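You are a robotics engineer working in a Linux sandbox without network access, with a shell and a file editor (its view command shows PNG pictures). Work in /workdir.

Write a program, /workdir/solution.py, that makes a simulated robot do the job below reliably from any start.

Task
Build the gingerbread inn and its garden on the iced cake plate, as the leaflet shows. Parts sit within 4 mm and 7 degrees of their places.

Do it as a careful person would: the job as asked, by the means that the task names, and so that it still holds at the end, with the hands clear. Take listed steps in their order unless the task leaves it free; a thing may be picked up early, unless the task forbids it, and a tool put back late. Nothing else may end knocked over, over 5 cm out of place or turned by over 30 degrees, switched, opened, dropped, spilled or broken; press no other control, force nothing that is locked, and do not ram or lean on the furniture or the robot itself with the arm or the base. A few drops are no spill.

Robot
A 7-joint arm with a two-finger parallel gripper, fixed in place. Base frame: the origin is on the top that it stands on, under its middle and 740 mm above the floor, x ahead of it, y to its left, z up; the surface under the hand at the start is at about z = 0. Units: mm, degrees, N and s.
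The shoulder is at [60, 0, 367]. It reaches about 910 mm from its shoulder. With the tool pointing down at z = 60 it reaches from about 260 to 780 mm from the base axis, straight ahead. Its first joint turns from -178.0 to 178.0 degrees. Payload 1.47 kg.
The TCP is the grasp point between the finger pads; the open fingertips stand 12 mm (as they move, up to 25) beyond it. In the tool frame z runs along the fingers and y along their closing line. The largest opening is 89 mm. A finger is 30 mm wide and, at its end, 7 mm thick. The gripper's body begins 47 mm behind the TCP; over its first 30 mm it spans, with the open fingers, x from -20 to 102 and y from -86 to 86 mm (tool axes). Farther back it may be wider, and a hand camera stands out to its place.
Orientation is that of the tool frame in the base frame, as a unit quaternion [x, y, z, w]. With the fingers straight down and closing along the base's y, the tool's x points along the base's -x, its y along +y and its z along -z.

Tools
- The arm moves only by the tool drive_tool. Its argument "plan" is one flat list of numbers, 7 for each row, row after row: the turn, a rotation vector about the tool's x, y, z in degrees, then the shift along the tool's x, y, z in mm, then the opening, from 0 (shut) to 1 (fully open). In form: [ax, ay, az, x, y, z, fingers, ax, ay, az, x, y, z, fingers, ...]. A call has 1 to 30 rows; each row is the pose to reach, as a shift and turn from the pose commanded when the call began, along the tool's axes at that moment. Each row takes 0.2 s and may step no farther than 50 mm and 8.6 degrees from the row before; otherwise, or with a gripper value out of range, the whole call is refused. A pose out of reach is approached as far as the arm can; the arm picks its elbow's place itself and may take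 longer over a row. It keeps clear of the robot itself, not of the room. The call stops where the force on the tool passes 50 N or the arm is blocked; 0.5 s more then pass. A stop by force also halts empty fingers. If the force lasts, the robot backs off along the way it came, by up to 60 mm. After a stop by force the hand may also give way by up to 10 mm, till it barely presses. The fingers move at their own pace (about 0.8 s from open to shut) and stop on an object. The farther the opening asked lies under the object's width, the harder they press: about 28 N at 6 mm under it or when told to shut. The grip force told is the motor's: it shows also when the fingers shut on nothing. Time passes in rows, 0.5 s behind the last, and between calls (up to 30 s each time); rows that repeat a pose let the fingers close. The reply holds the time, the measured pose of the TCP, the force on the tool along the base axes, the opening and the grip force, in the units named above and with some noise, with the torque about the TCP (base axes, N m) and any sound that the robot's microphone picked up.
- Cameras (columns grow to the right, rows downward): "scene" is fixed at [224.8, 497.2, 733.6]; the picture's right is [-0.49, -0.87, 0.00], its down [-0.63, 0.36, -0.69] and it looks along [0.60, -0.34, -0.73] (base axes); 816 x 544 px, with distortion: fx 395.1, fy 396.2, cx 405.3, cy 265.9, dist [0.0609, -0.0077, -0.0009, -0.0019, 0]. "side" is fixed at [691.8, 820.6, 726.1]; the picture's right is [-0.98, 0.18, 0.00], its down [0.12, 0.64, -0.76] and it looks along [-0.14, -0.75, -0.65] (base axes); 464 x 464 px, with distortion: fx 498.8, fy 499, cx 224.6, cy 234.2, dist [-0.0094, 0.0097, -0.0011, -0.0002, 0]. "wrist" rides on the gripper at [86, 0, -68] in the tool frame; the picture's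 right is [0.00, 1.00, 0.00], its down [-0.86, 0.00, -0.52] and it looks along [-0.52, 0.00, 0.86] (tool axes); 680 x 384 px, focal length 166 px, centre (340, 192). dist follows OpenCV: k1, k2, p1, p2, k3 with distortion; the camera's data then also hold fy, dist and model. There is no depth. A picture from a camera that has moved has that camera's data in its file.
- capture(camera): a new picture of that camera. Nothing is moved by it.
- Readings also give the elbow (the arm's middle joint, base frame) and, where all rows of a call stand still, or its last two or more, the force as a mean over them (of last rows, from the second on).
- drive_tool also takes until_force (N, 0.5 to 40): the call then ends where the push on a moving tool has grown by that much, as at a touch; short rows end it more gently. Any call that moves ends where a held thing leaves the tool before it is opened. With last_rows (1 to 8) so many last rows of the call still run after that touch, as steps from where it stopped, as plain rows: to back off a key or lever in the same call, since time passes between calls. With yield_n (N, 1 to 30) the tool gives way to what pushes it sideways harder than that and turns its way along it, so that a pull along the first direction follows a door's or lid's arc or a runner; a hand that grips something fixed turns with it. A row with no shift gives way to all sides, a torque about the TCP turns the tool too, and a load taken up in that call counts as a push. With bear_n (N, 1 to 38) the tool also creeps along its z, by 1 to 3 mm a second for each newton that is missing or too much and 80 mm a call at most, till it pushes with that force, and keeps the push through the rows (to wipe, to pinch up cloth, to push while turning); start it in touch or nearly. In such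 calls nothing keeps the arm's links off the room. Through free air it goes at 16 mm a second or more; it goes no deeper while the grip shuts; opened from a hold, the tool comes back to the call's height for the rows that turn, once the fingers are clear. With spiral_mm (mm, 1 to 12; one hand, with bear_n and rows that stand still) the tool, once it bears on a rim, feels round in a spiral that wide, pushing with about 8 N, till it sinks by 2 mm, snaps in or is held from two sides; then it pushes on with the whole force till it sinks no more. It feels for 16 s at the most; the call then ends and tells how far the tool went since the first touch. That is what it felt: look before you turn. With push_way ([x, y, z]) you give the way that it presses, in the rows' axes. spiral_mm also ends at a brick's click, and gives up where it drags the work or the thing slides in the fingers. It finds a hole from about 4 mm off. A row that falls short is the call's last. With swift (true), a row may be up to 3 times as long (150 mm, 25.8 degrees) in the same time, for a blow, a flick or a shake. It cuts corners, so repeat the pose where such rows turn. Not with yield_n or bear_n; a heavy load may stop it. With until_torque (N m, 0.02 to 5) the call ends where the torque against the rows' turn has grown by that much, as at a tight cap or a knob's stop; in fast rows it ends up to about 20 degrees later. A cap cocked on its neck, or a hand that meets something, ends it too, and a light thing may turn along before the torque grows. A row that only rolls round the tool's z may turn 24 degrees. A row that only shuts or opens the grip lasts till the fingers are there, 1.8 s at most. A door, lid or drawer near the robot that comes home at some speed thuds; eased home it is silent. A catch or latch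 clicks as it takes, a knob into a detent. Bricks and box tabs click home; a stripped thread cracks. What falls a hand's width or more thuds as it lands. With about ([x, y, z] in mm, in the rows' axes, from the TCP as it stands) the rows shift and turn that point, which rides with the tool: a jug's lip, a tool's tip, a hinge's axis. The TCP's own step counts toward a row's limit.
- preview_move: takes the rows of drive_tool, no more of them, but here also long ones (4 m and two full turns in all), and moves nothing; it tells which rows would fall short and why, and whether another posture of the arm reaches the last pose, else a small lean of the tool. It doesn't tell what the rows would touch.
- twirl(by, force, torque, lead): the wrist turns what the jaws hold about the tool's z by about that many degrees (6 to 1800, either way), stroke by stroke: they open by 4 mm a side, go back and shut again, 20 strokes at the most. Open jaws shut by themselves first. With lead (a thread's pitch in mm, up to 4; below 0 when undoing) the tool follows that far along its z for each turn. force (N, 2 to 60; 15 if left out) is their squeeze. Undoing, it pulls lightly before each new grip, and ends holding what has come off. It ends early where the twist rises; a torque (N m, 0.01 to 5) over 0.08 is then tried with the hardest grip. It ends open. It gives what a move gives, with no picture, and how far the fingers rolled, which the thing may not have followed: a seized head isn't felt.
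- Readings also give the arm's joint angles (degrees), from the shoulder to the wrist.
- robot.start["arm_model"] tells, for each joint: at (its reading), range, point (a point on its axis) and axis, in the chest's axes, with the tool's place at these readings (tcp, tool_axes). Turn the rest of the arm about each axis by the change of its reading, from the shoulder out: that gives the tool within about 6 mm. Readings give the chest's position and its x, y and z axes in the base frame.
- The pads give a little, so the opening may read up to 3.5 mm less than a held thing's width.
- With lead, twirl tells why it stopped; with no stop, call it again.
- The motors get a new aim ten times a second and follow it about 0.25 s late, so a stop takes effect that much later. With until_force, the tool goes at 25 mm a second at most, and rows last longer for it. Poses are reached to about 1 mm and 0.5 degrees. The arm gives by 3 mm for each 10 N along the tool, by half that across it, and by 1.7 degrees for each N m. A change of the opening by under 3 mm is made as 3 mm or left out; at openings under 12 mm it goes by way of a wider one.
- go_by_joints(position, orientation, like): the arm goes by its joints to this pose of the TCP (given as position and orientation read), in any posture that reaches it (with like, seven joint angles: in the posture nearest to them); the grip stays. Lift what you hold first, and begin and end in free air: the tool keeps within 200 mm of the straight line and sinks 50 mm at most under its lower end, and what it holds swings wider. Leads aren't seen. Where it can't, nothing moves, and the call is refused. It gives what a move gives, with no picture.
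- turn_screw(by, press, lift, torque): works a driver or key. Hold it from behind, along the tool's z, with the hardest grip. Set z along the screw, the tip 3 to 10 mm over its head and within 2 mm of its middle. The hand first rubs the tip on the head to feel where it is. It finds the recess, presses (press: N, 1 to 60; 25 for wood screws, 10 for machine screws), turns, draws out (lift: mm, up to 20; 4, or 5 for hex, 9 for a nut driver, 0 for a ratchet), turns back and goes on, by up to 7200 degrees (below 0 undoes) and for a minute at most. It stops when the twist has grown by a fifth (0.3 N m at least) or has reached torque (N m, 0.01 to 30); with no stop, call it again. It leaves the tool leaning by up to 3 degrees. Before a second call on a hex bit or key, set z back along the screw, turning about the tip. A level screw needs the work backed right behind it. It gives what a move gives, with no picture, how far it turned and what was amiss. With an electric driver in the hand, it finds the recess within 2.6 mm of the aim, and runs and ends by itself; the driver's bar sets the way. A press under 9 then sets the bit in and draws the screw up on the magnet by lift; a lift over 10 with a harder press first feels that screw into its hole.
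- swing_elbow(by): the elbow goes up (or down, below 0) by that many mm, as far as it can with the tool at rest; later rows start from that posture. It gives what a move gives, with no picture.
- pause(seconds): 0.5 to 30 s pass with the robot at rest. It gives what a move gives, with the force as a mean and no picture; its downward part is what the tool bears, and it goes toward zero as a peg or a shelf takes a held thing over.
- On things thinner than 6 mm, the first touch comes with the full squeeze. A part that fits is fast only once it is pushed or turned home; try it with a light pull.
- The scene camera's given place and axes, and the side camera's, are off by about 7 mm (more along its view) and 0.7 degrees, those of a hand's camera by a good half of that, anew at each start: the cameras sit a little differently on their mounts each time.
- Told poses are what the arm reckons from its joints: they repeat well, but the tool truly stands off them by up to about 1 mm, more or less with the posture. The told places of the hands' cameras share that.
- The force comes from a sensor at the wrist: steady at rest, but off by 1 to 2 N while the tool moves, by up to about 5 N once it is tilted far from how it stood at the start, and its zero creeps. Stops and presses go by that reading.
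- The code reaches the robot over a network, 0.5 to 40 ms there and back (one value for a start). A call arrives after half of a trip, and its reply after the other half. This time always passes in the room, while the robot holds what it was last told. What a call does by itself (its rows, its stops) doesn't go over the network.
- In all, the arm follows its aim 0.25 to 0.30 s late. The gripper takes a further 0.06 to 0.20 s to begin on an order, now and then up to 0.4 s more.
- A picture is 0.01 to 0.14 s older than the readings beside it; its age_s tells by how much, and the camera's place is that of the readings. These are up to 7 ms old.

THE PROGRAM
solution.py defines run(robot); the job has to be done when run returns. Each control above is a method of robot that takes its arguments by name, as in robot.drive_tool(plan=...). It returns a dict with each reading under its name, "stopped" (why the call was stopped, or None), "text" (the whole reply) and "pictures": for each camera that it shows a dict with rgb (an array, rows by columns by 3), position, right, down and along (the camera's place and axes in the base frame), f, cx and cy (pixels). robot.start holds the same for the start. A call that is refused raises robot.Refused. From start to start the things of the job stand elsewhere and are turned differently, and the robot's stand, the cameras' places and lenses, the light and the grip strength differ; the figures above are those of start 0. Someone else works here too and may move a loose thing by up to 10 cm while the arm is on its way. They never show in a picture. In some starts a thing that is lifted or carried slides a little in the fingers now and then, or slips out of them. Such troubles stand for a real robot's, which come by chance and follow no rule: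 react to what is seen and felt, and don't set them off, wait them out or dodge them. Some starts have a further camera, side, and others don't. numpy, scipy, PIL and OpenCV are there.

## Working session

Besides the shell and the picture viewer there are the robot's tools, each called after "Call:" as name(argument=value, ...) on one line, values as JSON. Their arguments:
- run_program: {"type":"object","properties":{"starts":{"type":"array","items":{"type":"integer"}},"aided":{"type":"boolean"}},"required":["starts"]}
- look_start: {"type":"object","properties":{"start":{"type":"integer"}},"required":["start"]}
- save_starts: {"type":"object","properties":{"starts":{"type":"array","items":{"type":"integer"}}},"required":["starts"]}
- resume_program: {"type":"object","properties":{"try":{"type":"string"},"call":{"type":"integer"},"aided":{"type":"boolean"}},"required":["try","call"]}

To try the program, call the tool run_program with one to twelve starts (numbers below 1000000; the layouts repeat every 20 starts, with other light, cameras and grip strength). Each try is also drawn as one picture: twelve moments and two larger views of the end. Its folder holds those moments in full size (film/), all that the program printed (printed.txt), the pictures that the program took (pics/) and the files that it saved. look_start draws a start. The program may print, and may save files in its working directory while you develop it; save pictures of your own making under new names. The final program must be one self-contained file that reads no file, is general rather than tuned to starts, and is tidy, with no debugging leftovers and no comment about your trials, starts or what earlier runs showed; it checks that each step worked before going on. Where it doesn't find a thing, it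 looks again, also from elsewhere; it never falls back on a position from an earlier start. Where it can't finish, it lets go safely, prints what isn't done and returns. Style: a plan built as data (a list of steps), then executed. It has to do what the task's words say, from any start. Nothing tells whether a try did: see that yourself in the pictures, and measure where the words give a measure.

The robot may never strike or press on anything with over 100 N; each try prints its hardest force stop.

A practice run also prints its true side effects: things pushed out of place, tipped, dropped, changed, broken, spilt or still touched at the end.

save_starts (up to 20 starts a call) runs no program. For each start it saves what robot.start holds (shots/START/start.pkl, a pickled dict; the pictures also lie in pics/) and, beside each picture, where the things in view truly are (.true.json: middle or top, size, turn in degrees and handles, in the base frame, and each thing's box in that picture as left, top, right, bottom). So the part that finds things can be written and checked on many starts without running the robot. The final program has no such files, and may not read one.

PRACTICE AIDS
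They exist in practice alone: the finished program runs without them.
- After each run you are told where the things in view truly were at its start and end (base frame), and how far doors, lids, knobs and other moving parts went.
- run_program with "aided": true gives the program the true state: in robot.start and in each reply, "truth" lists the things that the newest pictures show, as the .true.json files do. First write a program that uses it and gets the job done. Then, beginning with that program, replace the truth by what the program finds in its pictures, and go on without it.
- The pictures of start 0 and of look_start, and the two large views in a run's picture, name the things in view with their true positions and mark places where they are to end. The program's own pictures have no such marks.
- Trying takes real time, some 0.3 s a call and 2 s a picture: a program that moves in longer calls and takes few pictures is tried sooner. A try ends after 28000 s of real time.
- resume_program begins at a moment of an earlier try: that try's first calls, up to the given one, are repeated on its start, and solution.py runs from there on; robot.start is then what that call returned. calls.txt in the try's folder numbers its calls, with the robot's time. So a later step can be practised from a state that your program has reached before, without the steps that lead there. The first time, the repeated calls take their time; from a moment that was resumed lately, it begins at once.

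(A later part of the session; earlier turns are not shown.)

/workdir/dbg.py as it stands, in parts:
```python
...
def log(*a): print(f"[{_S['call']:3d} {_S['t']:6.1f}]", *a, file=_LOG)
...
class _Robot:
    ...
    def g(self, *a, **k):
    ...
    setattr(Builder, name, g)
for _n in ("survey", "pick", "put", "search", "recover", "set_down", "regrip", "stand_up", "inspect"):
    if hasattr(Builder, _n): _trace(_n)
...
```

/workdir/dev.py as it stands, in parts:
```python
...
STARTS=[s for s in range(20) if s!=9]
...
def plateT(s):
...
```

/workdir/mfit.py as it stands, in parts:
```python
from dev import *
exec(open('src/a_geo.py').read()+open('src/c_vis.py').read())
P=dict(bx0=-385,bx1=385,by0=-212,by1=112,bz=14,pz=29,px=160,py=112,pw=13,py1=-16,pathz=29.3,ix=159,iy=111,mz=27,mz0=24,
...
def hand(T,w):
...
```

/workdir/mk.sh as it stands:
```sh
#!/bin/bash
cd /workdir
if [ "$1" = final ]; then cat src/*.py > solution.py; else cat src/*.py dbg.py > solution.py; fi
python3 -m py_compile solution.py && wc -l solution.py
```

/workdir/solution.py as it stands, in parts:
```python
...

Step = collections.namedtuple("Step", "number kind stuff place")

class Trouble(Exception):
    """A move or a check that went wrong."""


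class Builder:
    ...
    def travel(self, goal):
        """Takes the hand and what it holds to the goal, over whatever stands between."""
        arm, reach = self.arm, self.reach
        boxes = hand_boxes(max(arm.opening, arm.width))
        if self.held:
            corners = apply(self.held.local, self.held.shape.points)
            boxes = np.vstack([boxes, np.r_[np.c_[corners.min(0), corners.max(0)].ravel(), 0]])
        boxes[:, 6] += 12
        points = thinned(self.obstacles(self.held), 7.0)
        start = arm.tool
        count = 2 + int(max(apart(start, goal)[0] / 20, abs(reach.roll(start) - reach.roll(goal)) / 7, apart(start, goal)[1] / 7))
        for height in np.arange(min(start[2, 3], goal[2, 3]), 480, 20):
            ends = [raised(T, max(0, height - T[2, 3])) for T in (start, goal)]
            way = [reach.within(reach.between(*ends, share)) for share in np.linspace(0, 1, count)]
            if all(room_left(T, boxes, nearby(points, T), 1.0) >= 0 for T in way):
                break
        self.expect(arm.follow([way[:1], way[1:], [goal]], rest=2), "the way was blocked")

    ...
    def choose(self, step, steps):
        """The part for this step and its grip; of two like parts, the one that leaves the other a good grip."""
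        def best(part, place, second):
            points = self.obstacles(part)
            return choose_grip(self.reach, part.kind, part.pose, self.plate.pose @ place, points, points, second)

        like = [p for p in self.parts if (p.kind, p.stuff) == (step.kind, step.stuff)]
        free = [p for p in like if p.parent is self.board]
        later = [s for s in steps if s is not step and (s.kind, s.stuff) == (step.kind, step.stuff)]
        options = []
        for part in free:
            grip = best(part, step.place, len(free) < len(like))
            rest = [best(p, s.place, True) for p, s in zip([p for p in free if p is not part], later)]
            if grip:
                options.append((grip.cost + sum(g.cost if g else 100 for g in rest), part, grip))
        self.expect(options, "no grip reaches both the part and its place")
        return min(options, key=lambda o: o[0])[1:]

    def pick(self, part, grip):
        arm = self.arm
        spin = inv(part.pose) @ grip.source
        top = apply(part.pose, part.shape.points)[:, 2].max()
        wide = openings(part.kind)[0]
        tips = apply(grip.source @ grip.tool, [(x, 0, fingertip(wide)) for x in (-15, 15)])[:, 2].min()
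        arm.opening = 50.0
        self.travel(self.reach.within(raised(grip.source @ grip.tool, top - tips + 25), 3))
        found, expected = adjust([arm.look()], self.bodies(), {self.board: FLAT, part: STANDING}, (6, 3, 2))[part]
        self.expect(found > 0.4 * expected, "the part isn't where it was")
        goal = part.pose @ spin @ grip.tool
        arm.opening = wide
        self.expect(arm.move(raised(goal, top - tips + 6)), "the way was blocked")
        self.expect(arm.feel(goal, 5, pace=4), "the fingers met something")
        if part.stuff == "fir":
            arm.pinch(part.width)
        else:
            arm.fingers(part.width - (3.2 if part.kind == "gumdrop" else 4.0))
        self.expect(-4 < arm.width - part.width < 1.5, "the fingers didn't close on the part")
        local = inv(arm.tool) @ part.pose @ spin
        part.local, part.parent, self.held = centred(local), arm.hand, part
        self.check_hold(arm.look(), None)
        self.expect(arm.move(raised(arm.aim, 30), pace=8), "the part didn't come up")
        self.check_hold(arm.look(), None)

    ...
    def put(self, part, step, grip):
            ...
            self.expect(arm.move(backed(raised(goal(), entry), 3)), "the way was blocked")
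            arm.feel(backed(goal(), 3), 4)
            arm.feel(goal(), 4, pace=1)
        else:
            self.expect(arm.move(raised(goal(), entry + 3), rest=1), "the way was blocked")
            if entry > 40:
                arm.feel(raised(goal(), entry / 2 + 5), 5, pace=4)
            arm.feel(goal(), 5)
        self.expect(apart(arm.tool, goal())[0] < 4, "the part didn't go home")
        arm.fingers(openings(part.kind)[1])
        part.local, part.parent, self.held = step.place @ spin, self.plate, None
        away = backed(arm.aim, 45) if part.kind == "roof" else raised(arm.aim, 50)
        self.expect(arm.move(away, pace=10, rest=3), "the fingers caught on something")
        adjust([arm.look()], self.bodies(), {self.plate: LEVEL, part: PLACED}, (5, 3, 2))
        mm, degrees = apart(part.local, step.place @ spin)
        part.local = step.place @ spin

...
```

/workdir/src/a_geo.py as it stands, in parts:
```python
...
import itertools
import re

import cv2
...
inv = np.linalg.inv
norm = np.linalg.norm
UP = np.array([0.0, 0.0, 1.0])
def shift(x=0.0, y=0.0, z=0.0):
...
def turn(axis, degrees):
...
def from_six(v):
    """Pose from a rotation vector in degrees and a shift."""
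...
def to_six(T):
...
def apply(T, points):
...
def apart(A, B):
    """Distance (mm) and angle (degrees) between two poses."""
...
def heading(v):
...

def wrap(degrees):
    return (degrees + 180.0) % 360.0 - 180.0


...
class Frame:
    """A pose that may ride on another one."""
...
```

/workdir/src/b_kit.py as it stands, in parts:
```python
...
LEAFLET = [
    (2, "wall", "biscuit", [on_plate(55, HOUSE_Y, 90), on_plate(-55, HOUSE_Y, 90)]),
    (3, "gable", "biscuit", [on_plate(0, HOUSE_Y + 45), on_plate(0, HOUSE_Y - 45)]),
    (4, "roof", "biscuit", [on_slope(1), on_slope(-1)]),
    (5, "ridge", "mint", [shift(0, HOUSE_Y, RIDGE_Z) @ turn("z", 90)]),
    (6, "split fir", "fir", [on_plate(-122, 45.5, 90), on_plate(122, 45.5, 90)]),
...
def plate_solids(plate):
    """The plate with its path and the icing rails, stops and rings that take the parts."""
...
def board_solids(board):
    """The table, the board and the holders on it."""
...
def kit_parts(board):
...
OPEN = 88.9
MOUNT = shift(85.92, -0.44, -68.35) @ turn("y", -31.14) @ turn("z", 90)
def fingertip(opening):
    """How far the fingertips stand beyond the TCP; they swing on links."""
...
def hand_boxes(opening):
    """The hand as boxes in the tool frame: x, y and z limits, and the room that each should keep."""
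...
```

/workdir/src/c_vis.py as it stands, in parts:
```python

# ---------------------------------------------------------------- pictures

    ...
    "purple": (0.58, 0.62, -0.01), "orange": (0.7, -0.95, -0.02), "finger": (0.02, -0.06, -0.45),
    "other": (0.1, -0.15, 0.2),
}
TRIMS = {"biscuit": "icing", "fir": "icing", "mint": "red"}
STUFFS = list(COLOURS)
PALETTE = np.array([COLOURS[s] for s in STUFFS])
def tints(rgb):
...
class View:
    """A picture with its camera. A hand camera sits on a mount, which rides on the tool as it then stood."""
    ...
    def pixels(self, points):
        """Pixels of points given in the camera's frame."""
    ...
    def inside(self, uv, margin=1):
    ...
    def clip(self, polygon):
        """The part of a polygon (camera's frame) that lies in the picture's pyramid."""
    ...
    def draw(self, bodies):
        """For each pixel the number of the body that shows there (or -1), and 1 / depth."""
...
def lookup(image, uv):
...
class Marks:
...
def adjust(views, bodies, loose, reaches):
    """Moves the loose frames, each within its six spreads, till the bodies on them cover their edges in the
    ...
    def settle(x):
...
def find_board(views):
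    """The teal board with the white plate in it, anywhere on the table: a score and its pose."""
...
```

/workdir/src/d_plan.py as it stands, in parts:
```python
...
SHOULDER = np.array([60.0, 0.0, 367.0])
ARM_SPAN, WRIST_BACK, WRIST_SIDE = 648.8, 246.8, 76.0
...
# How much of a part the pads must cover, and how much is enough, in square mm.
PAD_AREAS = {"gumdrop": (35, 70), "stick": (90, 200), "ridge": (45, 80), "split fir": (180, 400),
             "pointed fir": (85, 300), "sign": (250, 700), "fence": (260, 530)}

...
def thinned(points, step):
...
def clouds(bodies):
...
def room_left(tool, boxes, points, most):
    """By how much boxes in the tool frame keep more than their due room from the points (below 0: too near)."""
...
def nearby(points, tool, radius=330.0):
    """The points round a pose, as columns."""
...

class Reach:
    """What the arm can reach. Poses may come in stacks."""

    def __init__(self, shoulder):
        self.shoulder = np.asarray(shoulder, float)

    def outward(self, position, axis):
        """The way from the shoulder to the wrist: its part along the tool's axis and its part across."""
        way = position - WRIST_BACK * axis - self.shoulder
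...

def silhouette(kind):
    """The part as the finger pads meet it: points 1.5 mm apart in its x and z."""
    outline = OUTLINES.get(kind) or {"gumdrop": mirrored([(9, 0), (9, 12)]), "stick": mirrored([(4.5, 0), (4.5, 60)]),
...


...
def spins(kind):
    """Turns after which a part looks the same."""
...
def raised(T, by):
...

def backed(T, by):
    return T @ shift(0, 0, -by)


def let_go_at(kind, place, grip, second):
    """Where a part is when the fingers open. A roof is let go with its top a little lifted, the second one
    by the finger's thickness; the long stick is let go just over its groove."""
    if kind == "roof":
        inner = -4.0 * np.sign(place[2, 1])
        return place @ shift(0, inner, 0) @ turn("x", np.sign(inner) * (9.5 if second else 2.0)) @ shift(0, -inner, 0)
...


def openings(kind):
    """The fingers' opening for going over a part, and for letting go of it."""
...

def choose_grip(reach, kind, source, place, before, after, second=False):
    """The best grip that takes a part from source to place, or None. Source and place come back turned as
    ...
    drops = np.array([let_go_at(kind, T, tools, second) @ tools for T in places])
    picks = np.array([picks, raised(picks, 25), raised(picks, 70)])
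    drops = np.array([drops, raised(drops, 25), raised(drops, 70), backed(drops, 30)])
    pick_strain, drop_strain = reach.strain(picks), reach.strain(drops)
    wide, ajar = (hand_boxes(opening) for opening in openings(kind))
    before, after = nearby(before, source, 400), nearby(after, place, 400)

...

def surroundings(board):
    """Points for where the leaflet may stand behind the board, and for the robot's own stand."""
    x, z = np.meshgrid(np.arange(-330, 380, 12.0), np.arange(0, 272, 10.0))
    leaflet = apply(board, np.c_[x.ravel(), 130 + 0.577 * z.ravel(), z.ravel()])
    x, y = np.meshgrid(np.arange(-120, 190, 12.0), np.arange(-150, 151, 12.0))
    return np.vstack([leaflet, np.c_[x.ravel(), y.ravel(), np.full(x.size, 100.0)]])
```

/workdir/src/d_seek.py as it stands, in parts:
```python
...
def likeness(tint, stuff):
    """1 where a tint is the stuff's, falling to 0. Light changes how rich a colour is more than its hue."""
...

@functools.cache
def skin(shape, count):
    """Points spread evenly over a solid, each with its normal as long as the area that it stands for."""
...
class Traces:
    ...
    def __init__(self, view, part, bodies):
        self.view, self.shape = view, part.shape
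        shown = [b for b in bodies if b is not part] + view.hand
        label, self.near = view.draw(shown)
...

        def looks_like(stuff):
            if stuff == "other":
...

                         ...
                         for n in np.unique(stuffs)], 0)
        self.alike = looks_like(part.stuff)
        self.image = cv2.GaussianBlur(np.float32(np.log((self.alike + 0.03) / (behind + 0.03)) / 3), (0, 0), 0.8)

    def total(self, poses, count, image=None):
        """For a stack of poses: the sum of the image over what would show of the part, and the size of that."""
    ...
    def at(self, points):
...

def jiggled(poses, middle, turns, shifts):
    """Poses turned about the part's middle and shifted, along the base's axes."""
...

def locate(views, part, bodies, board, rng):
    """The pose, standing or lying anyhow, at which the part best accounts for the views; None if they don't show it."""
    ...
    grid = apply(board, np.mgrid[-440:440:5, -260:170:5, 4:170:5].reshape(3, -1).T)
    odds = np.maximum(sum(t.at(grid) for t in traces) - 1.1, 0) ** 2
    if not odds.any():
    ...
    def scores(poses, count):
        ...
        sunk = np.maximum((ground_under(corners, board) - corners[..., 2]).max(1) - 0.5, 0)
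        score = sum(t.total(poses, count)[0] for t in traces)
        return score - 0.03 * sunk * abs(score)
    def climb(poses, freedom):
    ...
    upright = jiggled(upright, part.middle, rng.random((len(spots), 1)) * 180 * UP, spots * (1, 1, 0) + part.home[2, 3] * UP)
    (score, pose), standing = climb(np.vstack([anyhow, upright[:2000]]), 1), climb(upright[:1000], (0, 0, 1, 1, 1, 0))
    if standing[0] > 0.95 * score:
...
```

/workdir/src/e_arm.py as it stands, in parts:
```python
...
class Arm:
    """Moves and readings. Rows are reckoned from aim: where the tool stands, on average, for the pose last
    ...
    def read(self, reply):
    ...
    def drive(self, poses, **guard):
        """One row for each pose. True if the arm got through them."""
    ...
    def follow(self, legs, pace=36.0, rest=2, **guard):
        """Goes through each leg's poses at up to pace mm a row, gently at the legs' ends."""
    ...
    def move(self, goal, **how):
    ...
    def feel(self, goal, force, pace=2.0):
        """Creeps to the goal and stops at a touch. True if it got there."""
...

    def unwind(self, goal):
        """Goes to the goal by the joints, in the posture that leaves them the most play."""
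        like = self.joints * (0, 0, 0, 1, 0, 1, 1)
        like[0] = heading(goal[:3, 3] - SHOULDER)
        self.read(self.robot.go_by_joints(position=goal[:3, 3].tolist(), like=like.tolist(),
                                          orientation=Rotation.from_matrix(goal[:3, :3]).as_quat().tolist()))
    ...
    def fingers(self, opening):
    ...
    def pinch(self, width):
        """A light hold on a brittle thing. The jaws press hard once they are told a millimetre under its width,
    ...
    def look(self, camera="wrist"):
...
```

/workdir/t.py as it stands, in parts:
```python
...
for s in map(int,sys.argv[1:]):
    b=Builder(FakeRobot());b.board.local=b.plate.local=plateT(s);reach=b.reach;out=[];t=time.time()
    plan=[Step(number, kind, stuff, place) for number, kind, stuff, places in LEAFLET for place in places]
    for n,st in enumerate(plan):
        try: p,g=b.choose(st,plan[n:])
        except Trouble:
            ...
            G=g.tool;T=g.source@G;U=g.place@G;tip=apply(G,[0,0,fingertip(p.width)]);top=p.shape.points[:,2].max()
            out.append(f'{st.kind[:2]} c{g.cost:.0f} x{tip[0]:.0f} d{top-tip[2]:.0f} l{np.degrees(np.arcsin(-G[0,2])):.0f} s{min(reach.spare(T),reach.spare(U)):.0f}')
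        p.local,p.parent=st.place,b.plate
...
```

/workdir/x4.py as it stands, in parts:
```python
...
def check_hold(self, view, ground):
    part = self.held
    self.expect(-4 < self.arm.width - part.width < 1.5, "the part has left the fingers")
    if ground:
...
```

```bash
cd /workdir && cp -r src src_v1 && git init -q 2>/dev/null; python3 - <<'E'
s=open('src/d_plan.py').read()
a=s.index('class Reach');b=s.index('def silhouette')
s=s[:a]+'''def outward(position, axis):
    """The way from the shoulder to the wrist: its part along the tool's axis and its part across."""
    way = position - WRIST_BACK * axis - SHOULDER
    along = (way * axis).sum(-1)
    return along, way - along[..., None] * axis


def stretch_left(tool):
    along, across = outward(tool[..., :3, 3], tool[..., :3, 2])
    return ARM_SPAN - np.hypot(along, norm(across, axis=-1) - WRIST_SIDE)


def reach_left(tool):
    """How far a pose, or each of a stack, lies inside the arm's reach."""
    across = outward(tool[..., :3, 3], tool[..., :3, 2])[1]
    radius = norm((tool[..., :3, 3] - SHOULDER)[..., :2], axis=-1)
    return np.minimum(stretch_left(tool), np.minimum(norm(across, axis=-1) - 120, radius - 150))


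def roll_of(tool):
    """The last joint's angle with the elbow up: 0 where the camera is on the far side."""
    across = outward(tool[..., :3, 3], tool[..., :3, 2])[1]
    return np.degrees(np.arctan2(-(across * tool[..., :3, 1]).sum(-1), (across * tool[..., :3, 0]).sum(-1)))


def posed(position, axis, roll):
    axis = axis / norm(axis)
    across = outward(position, axis)[1]
    T = shift(*position)
    T[:3, :3] = np.c_[across, np.cross(axis, across), axis * norm(across)] / norm(across)
    return T @ turn("z", roll)


def between(A, B, share):
    """A pose on the straight way from A to B that never takes the last joint through its limit."""
    mix = (1 - share) * A + share * B
    return posed(mix[:3, 3], mix[:3, 2], (1 - share) * roll_of(A) + share * roll_of(B))


def within(tool, spare):
    """The pose drawn in toward the shoulder, or pushed out, as far as the arm needs."""
    way = (tool[:3, 3] - SHOULDER) * (1, 1, 0)
    for _ in range(150):
        if reach_left(tool) >= spare:
            break
        tool = shift(*(-2 if stretch_left(tool) < spare else 2) * way / norm(way)) @ tool
    return tool


def strain(tools):
    """A cost for a row of poses near the arm's limits; infinite beyond them."""
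    spare, roll = reach_left(tools).min(0), abs(roll_of(tools)).max(0)
    cost = np.maximum(0, 30 - spare) ** 2 / 40 + np.maximum(0, roll - 115) ** 2 / 100
    steep = tools[0, ..., 2, 2]
    return np.where((spare < 4) | (roll > 155) | (steep > -0.35), np.inf, cost + 60 * np.maximum(0, steep + 0.7))


'''+s[b:]
s=s.replace("def choose_grip(reach, kind, source, place, before, after, second=False):","def choose_grip(kind, source, place, points, second=False):")
s=s.replace("""    that grip needs them. before and after are the points to keep off, at the pick and at the place.\"\"\"""","""    that grip needs them. The hand keeps off the points.\"\"\"""")
s=s.replace("reach.strain(picks), reach.strain(drops)","strain(picks), strain(drops)").replace("nearby(before, source, 400), nearby(after, place, 400)","nearby(points, source, 400), nearby(points, place, 400)")
s=s.replace("picks = np.array([picks, raised(picks, 25), raised(picks, 70)])","picks = np.array([picks, drawn_out(picks, 25), drawn_out(picks, 70)])")
s=s.replace('''def backed(T, by):''','''def drawn_out(tool, by):
    """The tool moved as steeply up as it can go without pushing a pad against what is between them."""
    closing = tool[..., :3, 1]
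    way = UP - closing * closing[..., 2:]
    moved = tool.copy()
    moved[..., :3, 3] += by * way / np.maximum(norm(way, axis=-1, keepdims=True), 1e-6)
    return moved


def backed(T, by):''')
s=s.replace('''    if kind == "roof":
        inner''','''    if kind == "roof" and tilt(place) > 10:
        inner''')
a=s.index('def surroundings')
s=s[:a]+'''def surroundings(board):
    """Points for the table round the board, for where the leaflet may stand, and for the robot's own stand."""
    table = np.mgrid[-470:470:8, -290:130:8, 0:1].reshape(3, -1).T
    x, z = np.mgrid[-330:380:12, 0:272:10].reshape(2, -1)
    stand = np.mgrid[-120:190:12, -150:151:12, 100:101].reshape(3, -1).T
    return np.vstack([apply(board, table[(abs(table[:, 0]) > 390) | (table[:, 1] < -210)]),
                      apply(board, np.c_[x, 130 + 0.577 * z, z]), stand])
'''
open('src/d_plan.py','w').write(s)

s=open('src/a_geo.py').read()
s=s.replace("import re\n","").replace('''def wrap(degrees):
    return (degrees + 180.0) % 360.0 - 180.0
''','''def tilt(T):
    return np.degrees(np.arccos(np.clip(T[2, 2], -1, 1)))
''')
open('src/a_geo.py','w').write(s)

s=open('src/c_vis.py').read()
s=s.replace('''    "other": (0.1, -0.15, 0.2),''','''    "stripe": (0.55, -0.15, 0.05), "other": (0.1, -0.15, 0.2),''').replace('"mint": "red"}','"mint": "stripe"}')
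open('src/c_vis.py','w').write(s)

s=open('src/d_seek.py').read()
a=s.index('        shown = [b for b in bodies if b is not part]');b=s.index('        def looks_like')
s=s[:a]+'''        _, stuffs, self.near, tint = expected_and_seen(view, [b for b in bodies if b is not part])

'''+s[b:]
s=s.replace('''@functools.cache
def skin''','''def expected_and_seen(view, bodies):
    """For each pixel the body and the stuff expected there, 1 / depth, and its tint without the colour cast."""
    shown = bodies + view.hand
    label, near = view.draw(shown)
    stuffs = np.array([STUFFS.index(b.stuff) for b in shown] + [STUFFS.index("other")])[label]
    tint = tints(cv2.GaussianBlur(view.rgb, (0, 0), 0.6))
    neutral = np.isin(stuffs, [STUFFS.index("board"), STUFFS.index("icing")])
    if neutral.sum() > 500:
        tint -= np.median(tint[neutral] - PALETTE[stuffs[neutral]], 0)
    return label, stuffs, near, tint


def presence(views, bodies):
    """For each part that the views should show well: how much of it has its colour (1 is all)."""
    sums = collections.defaultdict(lambda: np.zeros(2))
    for view in views:
        label, _, _, tint = expected_and_seen(view, bodies)
        for number, body in enumerate(bodies):
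            if isinstance(body, Part) and norm(body.pose[:3, 3] - view.pose[:3, 3]) < 280:
                stuff, share = ("stripe", 0.2) if body.stuff == "mint" else (body.stuff, 1.0)
                alike = likeness(tint[label == number], stuff) > 0.05
                sums[body] += alike.sum() / share, len(alike)
    return {part: alike / count for part, (alike, count) in sums.items() if count > 100}


@functools.cache
def skin''')
s=s.replace("""        self.alike = looks_like(part.stuff)
        self.image = cv2.GaussianBlur(np.float32(np.log((self.alike + 0.03) / (behind + 0.03)) / 3), (0, 0), 0.8)
""","""        odds = (looks_like(part.stuff) + 0.03) / (behind + 0.03)
        self.image = cv2.GaussianBlur(np.float32(np.log(odds) / 3), (0, 0), 0.8)
""")
a=s.index('    def total(self');b=s.index('def jiggled')
s=s[:a]+'''    def at(self, seen):
        """The image's values at points in the camera's frame; 0 where they are hidden."""
        uv = self.view.pixels(seen)
        shows = self.view.inside(uv) & (lookup(self.near, uv) * (seen[..., 2] - 2) < 1) & (seen[..., 2] > 30)
        return shows * lookup(self.image, uv)

    def total(self, poses, count):
        """For a stack of poses, the sum of the image over what would show of the part."""
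        points, normals = skin(self.shape, count)
        T = np.float32(inv(self.view.pose) @ poses)
        turns, shifts = T[:, :3, :3], T[:, :3, 3]
        seen = (turns.reshape(-1, 3) @ points.T).reshape(len(T), 3, -1).transpose(0, 2, 1) + shifts[:, None]
        facing = -np.einsum("ni,nij->nj", shifts, turns) @ normals.T - (points * normals).sum(1)
        return (np.maximum(facing, 0) / np.maximum(norm(seen, axis=-1), 30) ** 3 * self.at(seen)).sum(1)


'''+s[b:]
s=s.replace("sum(t.at(grid) for t in traces)","sum(t.at(apply(inv(t.view.pose), grid)) for t in traces)").replace("t.total(poses, count)[0]","t.total(poses, count)")
a=s.index('    (score, pose), standing = climb')
s=s[:a]+'''    free, standing = climb(np.vstack([anyhow, upright[:2000]]), 1), climb(upright[:1000], (0, 0, 1, 1, 1, 0))
    return standing[1] if standing[0] > 0.95 * free[0] else free[1]
'''
open('src/d_seek.py','w').write(s)

s=open('src/e_arm.py').read()
s=s.replace('''    def unwind(self, goal):''','''    def lift_elbow(self):
        self.read(self.robot.swing_elbow(by=200))

    def unwind(self, goal):''')
s=s.replace('''        like = self.joints * (0, 0, 0, 1, 0, 1, 1)
        like[0] = heading(goal[:3, 3] - SHOULDER)
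''','''        like = np.array([heading(goal[:3, 3] - SHOULDER), 0, 0, self.joints[3], 0, self.joints[5], roll_of(goal)])
''')
open('src/e_arm.py','w').write(s)
E
cat > src/f_job.py <<'E'


# ---------------------------------------------------------------- the job

# How far a frame may be off in a fit: turns about x, y, z in degrees, then shifts along them in mm.
ROUGH = (1e-3, 1e-3, 3.0, 25.0, 25.0, 1e-3)
FLAT = (0.02, 0.02, 3.0, 25.0, 25.0, 0.3)
LEVEL = (0.12, 0.12, 0.6, 2.0, 2.0, 0.7)
ARM_ERROR = (0.06, 0.06, 0.06, 0.5, 0.5, 0.5)
MOUNT_ERROR = (0.5, 0.5, 0.5, 4.0, 4.0, 6.0)
STANDING = (0.1, 0.01, 2.0, 3.0, 2.0, 0.01)
LEANING = (0.5, 0.5, 0.5, 0.7, 0.7, 0.7)
ANYHOW = (6.0, 6.0, 6.0, 4.0, 4.0, 4.0)
PLACED = (2.0, 2.0, 2.0, 2.0, 2.0, 2.0)

# The views of the plate at the start: height, roll and lean of the hand.
RING = ((150, -120, 0), (150, -60, 20), (130, 0, 0), (150, 60, 20), (150, 120, 0))

# How high over its place a part first meets its seat, and how much lower it may hang if it has slid.
ENTRY = {"wall": 9, "gable": 62, "roof": 14, "ridge": 6, "split fir": 9, "pointed fir": 77, "gumdrop": 6,
         "sign": 9, "fence": 9, "stick": 14}
SLIDE = 22.0

# Where a part that stops on its seat's rim is tried next: a sunflower of offsets in mm.
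HUNT = [shift(*(0.45 + 0.3 * np.sqrt(n)) * turn("z", 137.5 * n)[:3, 0]) for n in range(1, 41)]
ATTEMPTS = 8

Step = collections.namedtuple("Step", "number kind stuff place")


class Trouble(Exception):
    """A move or a check that went wrong."""


class Builder:
    """Keeps a model of the board, the plate and the parts, corrects it from pictures, and does the steps."""

    def __init__(self, robot):
        self.arm = Arm(robot)
        self.board, self.plate = Frame(np.eye(4)), Frame(np.eye(4))
        self.fixtures = board_solids(self.board) + plate_solids(self.plate)
        self.parts = kit_parts(self.board)
        self.held, self.way_out = None, None
        self.astray = {}
        self.rng = np.random.default_rng(0)

    def expect(self, worked, otherwise):
        if not worked:
            raise Trouble(otherwise)

    def bodies(self):
        return self.fixtures + [p for p in self.parts if p not in self.astray]

    def obstacles(self, but=None):
        solids = [b for b in self.fixtures + self.parts if b is not but]
        return np.vstack([clouds(solids), surroundings(self.board.pose)])

    def stands(self, part):
        return tilt(part.pose) < 2 and abs(part.pose[2, 3] - part.home[2, 3]) < 1

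    # -- moving

    def padded_hand(self, margin):
        boxes = hand_boxes(max(self.arm.opening, self.arm.width))
        if self.held:
            points = self.held.shape.points
            corners = apply(self.held.local, np.vstack([points, points - SLIDE * UP]))
            boxes = np.vstack([boxes, np.r_[np.c_[corners.min(0), corners.max(0)].ravel(), 0]])
        boxes[:, 6] += margin
        return boxes

    def fly(self, goal):
        """Takes the hand and what it holds to the goal, over whatever stands between."""
        boxes, points, start = self.padded_hand(12), thinned(self.obstacles(self.held), 7.0), self.arm.tool
        mm, degrees = apart(start, goal)
        count = 2 + int(max(mm / 20, degrees / 7, abs(roll_of(start) - roll_of(goal)) / 7))
        for height in min(start[2, 3], goal[2, 3]) + np.arange(0, 400, 20):
            ends = [raised(T, max(0, height - T[2, 3])) for T in (start, goal)]
            way = [within(between(*ends, share), 6) for share in np.linspace(0, 1, count)]
            if all(room_left(T, boxes, nearby(points, T), 1.0) >= 0 for T in way):
                return self.expect(self.arm.follow([way[:1], way[1:], [goal]]), "the move was cut short")
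        raise Trouble("there is no free way")

    def travel(self, goal):
        """Flies to the goal, after tidying the arm's posture where it has drifted."""
        arm = self.arm
        self.come_out()
        if 30 < abs(arm.joints[2]) < 90:
            arm.lift_elbow()
        if abs(arm.joints[2]) > 90 or abs(arm.joints[0]) > 150:
            high = posed(apply(turn("z", heading(arm.tool[:, 3])), (500, 0, 430)), -UP, 0)
            self.fly(high)
            arm.unwind(high)
        self.fly(goal)

    def come_out(self):
        """Takes the hand gently back out from between the parts."""
        goal, self.way_out = self.way_out, None
        if goal is not None:
            self.expect(self.arm.move(within(goal, 1), pace=9), "the hand didn't come up freely")

    # -- looking

    def find_work(self):
        """A first idea of where the board lies: from the pictures at hand, or else from a sweep high over the table."""
        arm = self.arm
        views = [View(p, arm.mount if name == "wrist" else None) for name, p in arm.robot.start["pictures"].items()]
        for bearing in (None, 0, 60, 0, -60):
            if bearing is not None:
                arm.move(within(raised(arm.aim, 430 - arm.aim[2, 3]), 20))
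                arm.unwind(posed(apply(turn("z", bearing), (450, 0, 430)), -UP, 0))
                views = [arm.look(), arm.look("scene")]
            score, pose = find_board(views)
            if score > 0.3:
                yield pose

    def survey(self, pose):
        """Finds board and plate near a pose, and how the hand camera truly sits, from a ring of views."""
        arm = self.arm
        self.board.local = self.plate.local = pose
        arm.opening = OPEN

        def view_from(height, roll, lean):
            T = self.plate.pose @ shift(0, -30, height) @ turn("x", lean)
            return self.view_from(posed(T[:3, 3], -T[:3, 2], roll))

        views = [view_from(260, 0, 0)]
        adjust(views, self.bodies(), {self.board: ROUGH, self.plate: ROUGH}, (16, 10, 5))
        views += [view_from(*where) for where in RING]
        loose = {self.plate: FLAT, arm.mount: MOUNT_ERROR, **{view.carrier: ARM_ERROR for view in views}}
        found, expected = adjust(views, self.bodies(), loose, (16, 8, 4, 2, 2))[self.plate]
        adjust(views, self.bodies(), {self.board: ROUGH}, (12, 6, 3, 2))
        return found > max(300, 0.7 * expected)

    def view_from(self, goal):
        """A picture from the goal, or from as little above it as leaves room."""
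        boxes, points = self.padded_hand(14), thinned(self.obstacles(), 7.0)
        while room_left(within(goal, 15), boxes, nearby(points, goal), 1.0) < 0:
            goal = raised(goal, 10)
        self.travel(within(goal, 15))
        return self.arm.look()

    def look_round(self, spot, height):
        self.come_out()
        self.arm.opening = OPEN
        rolls = np.array([100, 0, -100]) * (1 if roll_of(self.arm.tool) > 0 else -1) + self.rng.uniform(-15, 15)
        return [self.view_from(posed(np.r_[spot[:2], height], -UP, roll)) for roll in rolls]

    def recognise(self, part, views):
        """Puts the part where the views show it. False if they don't."""
        bodies = self.bodies() + [part]
        for _ in range(2):
            pose = locate(views, part, bodies, self.board.pose, self.rng)
            if pose is None:
                break
            part.put(pose, self.board)
            found, expected = adjust(views, bodies, {part: STANDING if self.stands(part) else ANYHOW}, (6, 4, 3, 2, 2))[part]
            if found > max(20, 0.62 * expected):
                part.put(right_way_up(part), self.board)
                return True
        part.local = part.home
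        return False

    def search(self, part):
        """Looks for a part where it was last known, then over the whole board, and has a close look at it."""
        spots = apply(self.board.pose, [(x, y, 0) for x in (-270, 0, 270) for y in (-130, 50)])
        last = self.astray[part]
        for spot in [last] + sorted(spots, key=lambda s: norm(s - last)):
            if self.recognise(part, self.look_round(spot, 185)):
                corners = apply(part.pose, part.shape.points)
                if self.recognise(part, self.look_round(apply(part.pose, part.middle), corners[:, 2].max() + 45)):
                    del self.astray[part]
                    return True
        return False

    def doubt(self, part):
        """Notes that a part isn't where the model has it."""
        self.astray[part] = apply(part.pose, part.middle)
        part.put(part.pose if part.parent is self.plate else self.board.pose @ part.home, self.board)

    def fit_plate(self):
        found, expected = adjust([self.arm.look()], self.bodies(), {self.plate: LEVEL}, (5, 2, 2))[self.plate]
        self.expect(found > 0.5 * expected, "the plate isn't where it was")

    def sits(self, part, place, views):
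        """Whether the views show the part at its place; the model then has it there."""
        was = part.local, part.parent
        part.local, part.parent = place, self.plate
        share = presence(views, self.bodies()).get(part, 1.0)
        found, expected = adjust(views, self.bodies(), {self.plate: LEVEL, part: PLACED}, (5, 3, 2))[part]
        mm, degrees = apart(part.local @ shift(*part.middle), place @ shift(*part.middle))
        part.local = place
        log("SITS", part.name, len(views), f"share {share:.2f} hits {found}/{expected} off {mm:.1f} {degrees:.1f}")
        if share > 0.3 and found >= 0.35 * expected - 3 and mm < 5 and degrees < 6:
            return True
        part.local, part.parent = was
        return False

    # -- handling a part

    def choose(self, step, later):
        """The part for this step and its grip; of two like parts, the one that leaves the other a good grip."""
        def best(part, place, second):
            return choose_grip(part.kind, part.pose, self.plate.pose @ place, self.obstacles(part), second)

        like = [p for p in self.parts if (p.kind, p.stuff) == (step.kind, step.stuff)]
        free = [p for p in like if p.parent is self.board]
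        later = [s for s in later if (s.kind, s.stuff) == (step.kind, step.stuff)]
        options = []
        for part in free:
            grip = None if part in self.astray else best(part, step.place, len(free) < len(like))
            rest = [best(p, s.place, True) for p, s in zip([p for p in free if p is not part], later)]
            if grip:
                options.append((grip.cost + sum(g.cost if g else 100 for g in rest), part, grip))
        self.expect(options, "no grip reaches both the part and its place")
        return min(options, key=lambda option: option[0])[1:]

    def holds(self, part):
        return abs(self.arm.width - part.width + 1) < 2.8 and self.arm.squeeze > 0.6

    def pick(self, part, grip):
        arm, spin, wide = self.arm, inv(part.pose) @ grip.source, openings(part.kind)[0]
        goal = grip.source @ grip.tool
        way = (drawn_out(goal, 1) - goal)[:3, 3]
        tips = apply(goal, [(x, 0, fingertip(wide)) for x in (-15, 15)])
        depth = min(60, (apply(part.pose, part.shape.points) @ way).max() - (tips @ way).min())
        self.come_out()
        arm.opening = 50.0 if self.stands(part) else wide
        self.travel(within(drawn_out(goal, depth + 25), 3))

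        views = [arm.look()]
        found, expected = adjust(views, self.bodies(), {part: STANDING if self.stands(part) else LEANING}, (6, 3, 2))[part]
        shares = presence(views, self.bodies())
        log("SHARES", f"{found}/{expected}", " ".join(f"{p.name[:3]}{'*' * (p is part)}{'+' * (p.parent is self.plate)}:{s:.2f}" for p, s in shares.items()))
        gone = [p for p, share in shares.items() if share < 0.25 and p.parent is self.board and p is not part]
        gone += [part] * (found < 0.45 * expected or shares.get(part, 1) < 0.3)
        for p in gone:
            self.doubt(p)
        self.expect(not gone, "a part isn't where it was")
        self.expect(apart(part.pose @ spin, grip.source)[0] < 5, "the part isn't quite where it was")

        goal = part.pose @ spin @ grip.tool
        arm.opening, self.way_out = wide, drawn_out(goal, max(depth + 6, 35))
        self.expect(arm.move(drawn_out(goal, depth + 6)) and arm.feel(goal, 5, pace=4), "the fingers met something")
        if part.stuff == "fir":
            arm.pinch(part.width)
        else:
            arm.fingers(part.width - (3.0 if part.kind == "gumdrop" else 4.5))
        if not self.holds(part):
            arm.fingers(wide)
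            raise Trouble("the fingers didn't close on the part")
        if self.stands(part) and (part.kind == "gumdrop" or apart(part.local, part.home)[0] < 3):
            part.home = part.local
        centred = from_six(to_six(inv(arm.tool) @ goal) * (0, 1, 0, 1, 0, 1))
        part.local, part.parent, part.slid, self.held = centred @ inv(grip.tool), arm.hand, 0.0, part
        self.come_out()
        self.expect(self.holds(part), "the part has left the fingers")

    def seat(self, goal, slack, offsets):
        """Lowers the held part by feel till it is within slack of the goal, trying the offsets where it stops on
        a rim. Gives how far it stayed short."""
        arm, soft = self.arm, self.held.kind == "gumdrop"
        force, pace = (2.0, 1.0) if soft else (4.0, 2.0)
        least = np.inf
        for n, offset in enumerate([np.eye(4)] + offsets):
            if n:
                over = arm.tool[2, 3] - goal[2, 3] + 2.5
                arm.drive([raised(arm.aim, 2.5)] + [raised(offset @ goal, over)] * 3)
            arm.feel(offset @ goal, force, pace)
            if arm.tool[2, 3] - goal[2, 3] > slack and n == 0 and not soft and self.holds(self.held):
                arm.settle()
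            self.expect(self.holds(self.held), "the part has left the fingers")
            least = min(least, arm.tool[2, 3] - goal[2, 3])
            log("SEAT", self.held.name, n, f"{arm.tool[2, 3] - goal[2, 3]:.1f}", (arm.tool - goal)[:3, 3] @ self.plate.pose[:3, :2])
            if least < slack:
                break
        return least

    def let_go(self, local, parent, way_out):
        part, self.held = self.held, None
        part.local, part.parent, self.way_out = local, parent, way_out
        self.arm.fingers(openings(part.kind)[1])
        self.come_out()

    def put(self, step, grip):
        arm, part, entry = self.arm, self.held, ENTRY[step.kind]
        place = inv(self.plate.pose) @ grip.place
        second = any(p.kind == part.kind and p.parent is self.plate for p in self.parts)

        def goal():
            return let_go_at(part.kind, self.plate.pose @ place, inv(part.local), second) @ inv(part.local)

        def check(worked):
            part.slid = arm.tool[2, 3] - goal()[2, 3]
            self.expect(self.holds(part), "the part has left the fingers")
            self.expect(worked, "the part didn't go home")

        self.travel(within(raised(goal(), entry + SLIDE + 4), 3))
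        self.fit_plate()
        self.way_out = raised(goal(), entry + SLIDE + 4)
        check(arm.feel(raised(goal(), entry + 4), 4, pace=5))
        self.fit_plate()
        if part.kind == "roof":
            check(arm.move(backed(raised(goal(), entry + 3), 3), until_force=4) and arm.feel(raised(backed(goal(), 3), 3), 4))
            arm.feel(backed(goal(), 3), 4)
            arm.feel(goal(), 4, pace=1)
            check(apart(arm.tool, goal())[0] < 4)
        else:
            check(arm.move(raised(goal(), entry + 3), rest=1))
            if entry > 40:
                arm.feel(raised(goal(), entry / 2 + 5), 4, pace=4)
            slack, tries = {"gumdrop": (1.3, 14), "ridge": (4.0, 0), "stick": (2.5, 8)}.get(part.kind, (2.5, 4))
            check(self.seat(goal(), slack, HUNT[:tries]) < slack)
        self.let_go(place, self.plate, backed(arm.aim, 45) if part.kind == "roof" else raised(arm.aim, 55))

    def set_back(self):
        """Stands the held part in its holder, where it can be gripped afresh."""
        arm, part = self.arm, self.held
        self.come_out()
        points = nearby(self.obstacles(part), self.board.pose @ part.home, 400)
        boxes = hand_boxes(openings(part.kind)[1])

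        def goal(spin):
            return let_go_at(part.kind, self.board.pose @ part.home @ spin, inv(part.local), False) @ inv(part.local)

        spin = min(spins(part.kind), key=lambda s: strain(goal(s)[None]) - 100 * room_left(goal(s), boxes, points, 0.0))
        above = raised(goal(spin), 20 + SLIDE)
        self.travel(within(above, 1))
        self.way_out = above
        slack = 5 + np.clip(1.6 * part.slid, 0, SLIDE + 10)
        self.expect(self.seat(goal(spin), slack, [T @ T for T in HUNT[:24]]) < slack, "the part didn't go back into its holder")
        self.let_go(part.home, self.board, raised(arm.aim, 55))

    def stand_up(self, part):
        grip = choose_grip(part.kind, part.pose, self.board.pose @ part.home, self.obstacles(part))
        self.expect(grip, f"the {part.name} lies where the fingers can't take it")
        self.pick(part, grip)
        self.set_back()

    # -- one step

    def regroup(self):
        """After a mishap: empties the hand, and finds whatever has gone astray."""
        if self.held and not self.holds(self.held):
            self.doubt(self.held)
            self.held, self.way_out = None, raised(self.arm.aim, 50)
        if self.held:
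            self.set_back()
        for part in list(self.astray):
            self.expect(self.search(part), f"the {part.name} is nowhere to be seen")

    def attempt(self, step, later):
        self.regroup()
        for part in self.parts:
            if (part.kind, part.stuff) == (step.kind, step.stuff) and part.parent is self.board and not self.stands(part):
                middle = apply(self.plate.pose @ step.place, part.middle)
                if norm(apply(part.pose, part.middle) - middle) < 5 and self.sits(part, step.place, self.look_round(middle, 0)):
                    return
                self.busy = part
                self.stand_up(part)
        self.busy, grip = self.choose(step, later)
        self.pick(self.busy, grip)
        self.put(step, grip)
        self.expect(self.sits(self.busy, self.busy.local, [self.arm.look()]), "the part doesn't sit at its place")

    def do(self, step, later):
        """Does a step, starting it anew after each mishap. Gives what stood in its way, or None."""
        for _ in range(ATTEMPTS):
            self.busy = None
            try:
                return self.attempt(step, later)
            except (Trouble, self.arm.robot.Refused) as trouble:
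                hindrance = str(trouble)
                print(f"Step {step.number}, {step.kind}: {hindrance}.")
                if self.busy and not self.held and not self.astray:
                    self.doubt(self.busy)
        return hindrance


def run(robot):
    plan = [Step(number, kind, stuff, place) for number, kind, stuff, places in LEAFLET for place in places]
    builder = Builder(robot)
    if not any(map(builder.survey, builder.find_work())):
        print("Nothing is done: the board with the plate wasn't found.")
        return
    for n, step in enumerate(plan):
        if builder.do(step, plan[n + 1:]):
            print("Not done:", [s.kind for s in plan[n:]])
            break
    views = builder.look_round(apply(builder.plate.pose, (0, -70, 0)), 200)
    log("FINAL", " ".join(f"{p.name[:3]}:{s:.2f}" for p, s in presence(views, builder.bodies()).items()))
    for p in builder.parts:
        if p.parent is builder.plate:
            builder.sits(p, p.local, views)
    builder.view_from(posed(apply(builder.plate.pose, (0, -60, 300)), -UP, 0))
E
python3 - <<'E'
def sub(f,a,b):
    s=open(f).read();assert a in s,(f,a);open(f,'w').write(s.replace(a,b,1))
sub('/workdir/src/e_arm.py','''    def lift_elbow(self):''','''    def settle(self):
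        """Bears lightly down and gives way sideways, so that a chamfer can guide what the hand holds."""
        for rows, give in ((8, {}), (10, {"yield_n": 1})):
            self.drive([self.aim] * rows, bear_n=3, push_way=(-self.aim[2, :3]).tolist(), **give)
            self.aim = self.tool

    def lift_elbow(self):''')
sub('/workdir/src/d_seek.py','''def locate(''','''def right_way_up(part):
    """The part's pose; where it looks the same turned over, the most upright of those poses."""
    turns = {"ridge": range(0, 360, 2), "stick": (0, 180), "roof": (0, 180)}.get(part.kind, (0,))
    return min((part.pose @ shift(*part.middle) @ turn("x", a) @ shift(*-part.middle) for a in turns), key=tilt)


def locate(''')
sub('/workdir/dbg.py','("survey", "pick", "put", "search", "recover", "set_down", "regrip", "stand_up", "inspect")','("survey", "pick", "put", "search", "recognise", "set_back", "doubt", "stand_up", "inspect")')
E
cd /workdir; sed -i 's/reach=b.reach;//; s/reach.spare/reach_left/g; s/plan\[n:\]/plan[n+1:]/' t.py; ./mk.sh; export OMP_NUM_THREADS=1; python3 t.py 0 | cut -c1-300; python3 - <<'E'
from load import *
for s in STARTS:
    st=start(s);V=[View(p,Frame(MOUNT) if n=='wrist' else None) for n,p in st['pictures'].items() if n!='side'];sc,T=find_board(V);print(s,round(sc,2),np.round(apart(T,plateT(s))),end=' | ')
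E
```

```text
1583 solution.py
== start 0 15s wa c30 x0 d22 l42 s11 | wa c38 x-54 d28 l-24 s52 | ga c0 x0 d37 l-0 s32 | ga c0 x0 d37 l0 s56 | ro c4 x0 d37 l-6 s28 | ro c15 x-6 d22 l-12 s23 | ri c2 x0 d8 l-0 s180 | sp c0 x0 d24 l-0 s166 | sp c0 x0 d24 l-0 s191 | po c17 x-21 d38 l0 s163 | po c17 x21 d38 l-0 s140 | gu c2 x0 d14 l-0 
0 0.51 [10.  1.] | 1 0.54 [4. 1.] | 2 0.52 [10.  1.] | 3 0.62 [5. 0.] | 4 0.56 [5. 1.] | 5 0.5 [2. 0.] | 6 0.45 [4. 1.] | 7 0.45 [11.  0.] | 8 0.55 [2. 2.] | 10 0.52 [7. 0.] | 11 0.51 [12.  0.] | 12 0.49 [6. 0.] | 13 0.6 [8. 0.] | 14 0.58 [9. 1.] | 15 0.54 [10.  2.] | 16 0.55 [10.  0.] | 17 0.58 [2. 0.] | 18 0.58 [7. 1.] | 19 0.48 [5. 0.] | 
```

```bash
cd /workdir && python3 - <<'E'
def sub(f,a,b):
    s=open(f).read();assert a in s,(f,a);open(f,'w').write(s.replace(a,b,1))
sub('src/f_job.py','''        self.expect(self.sits(self.busy, self.busy.local, [self.arm.look()]), "the part doesn't sit at its place")''',
'''        part = self.busy
        self.expect(self.sits(part, part.local, [self.arm.look()])
                    or self.sits(part, part.local, self.look_round(part.pose[:3, 3], 0)), "the part doesn't sit at its place")''')
E
./mk.sh
```

```text
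1585 solution.py
```

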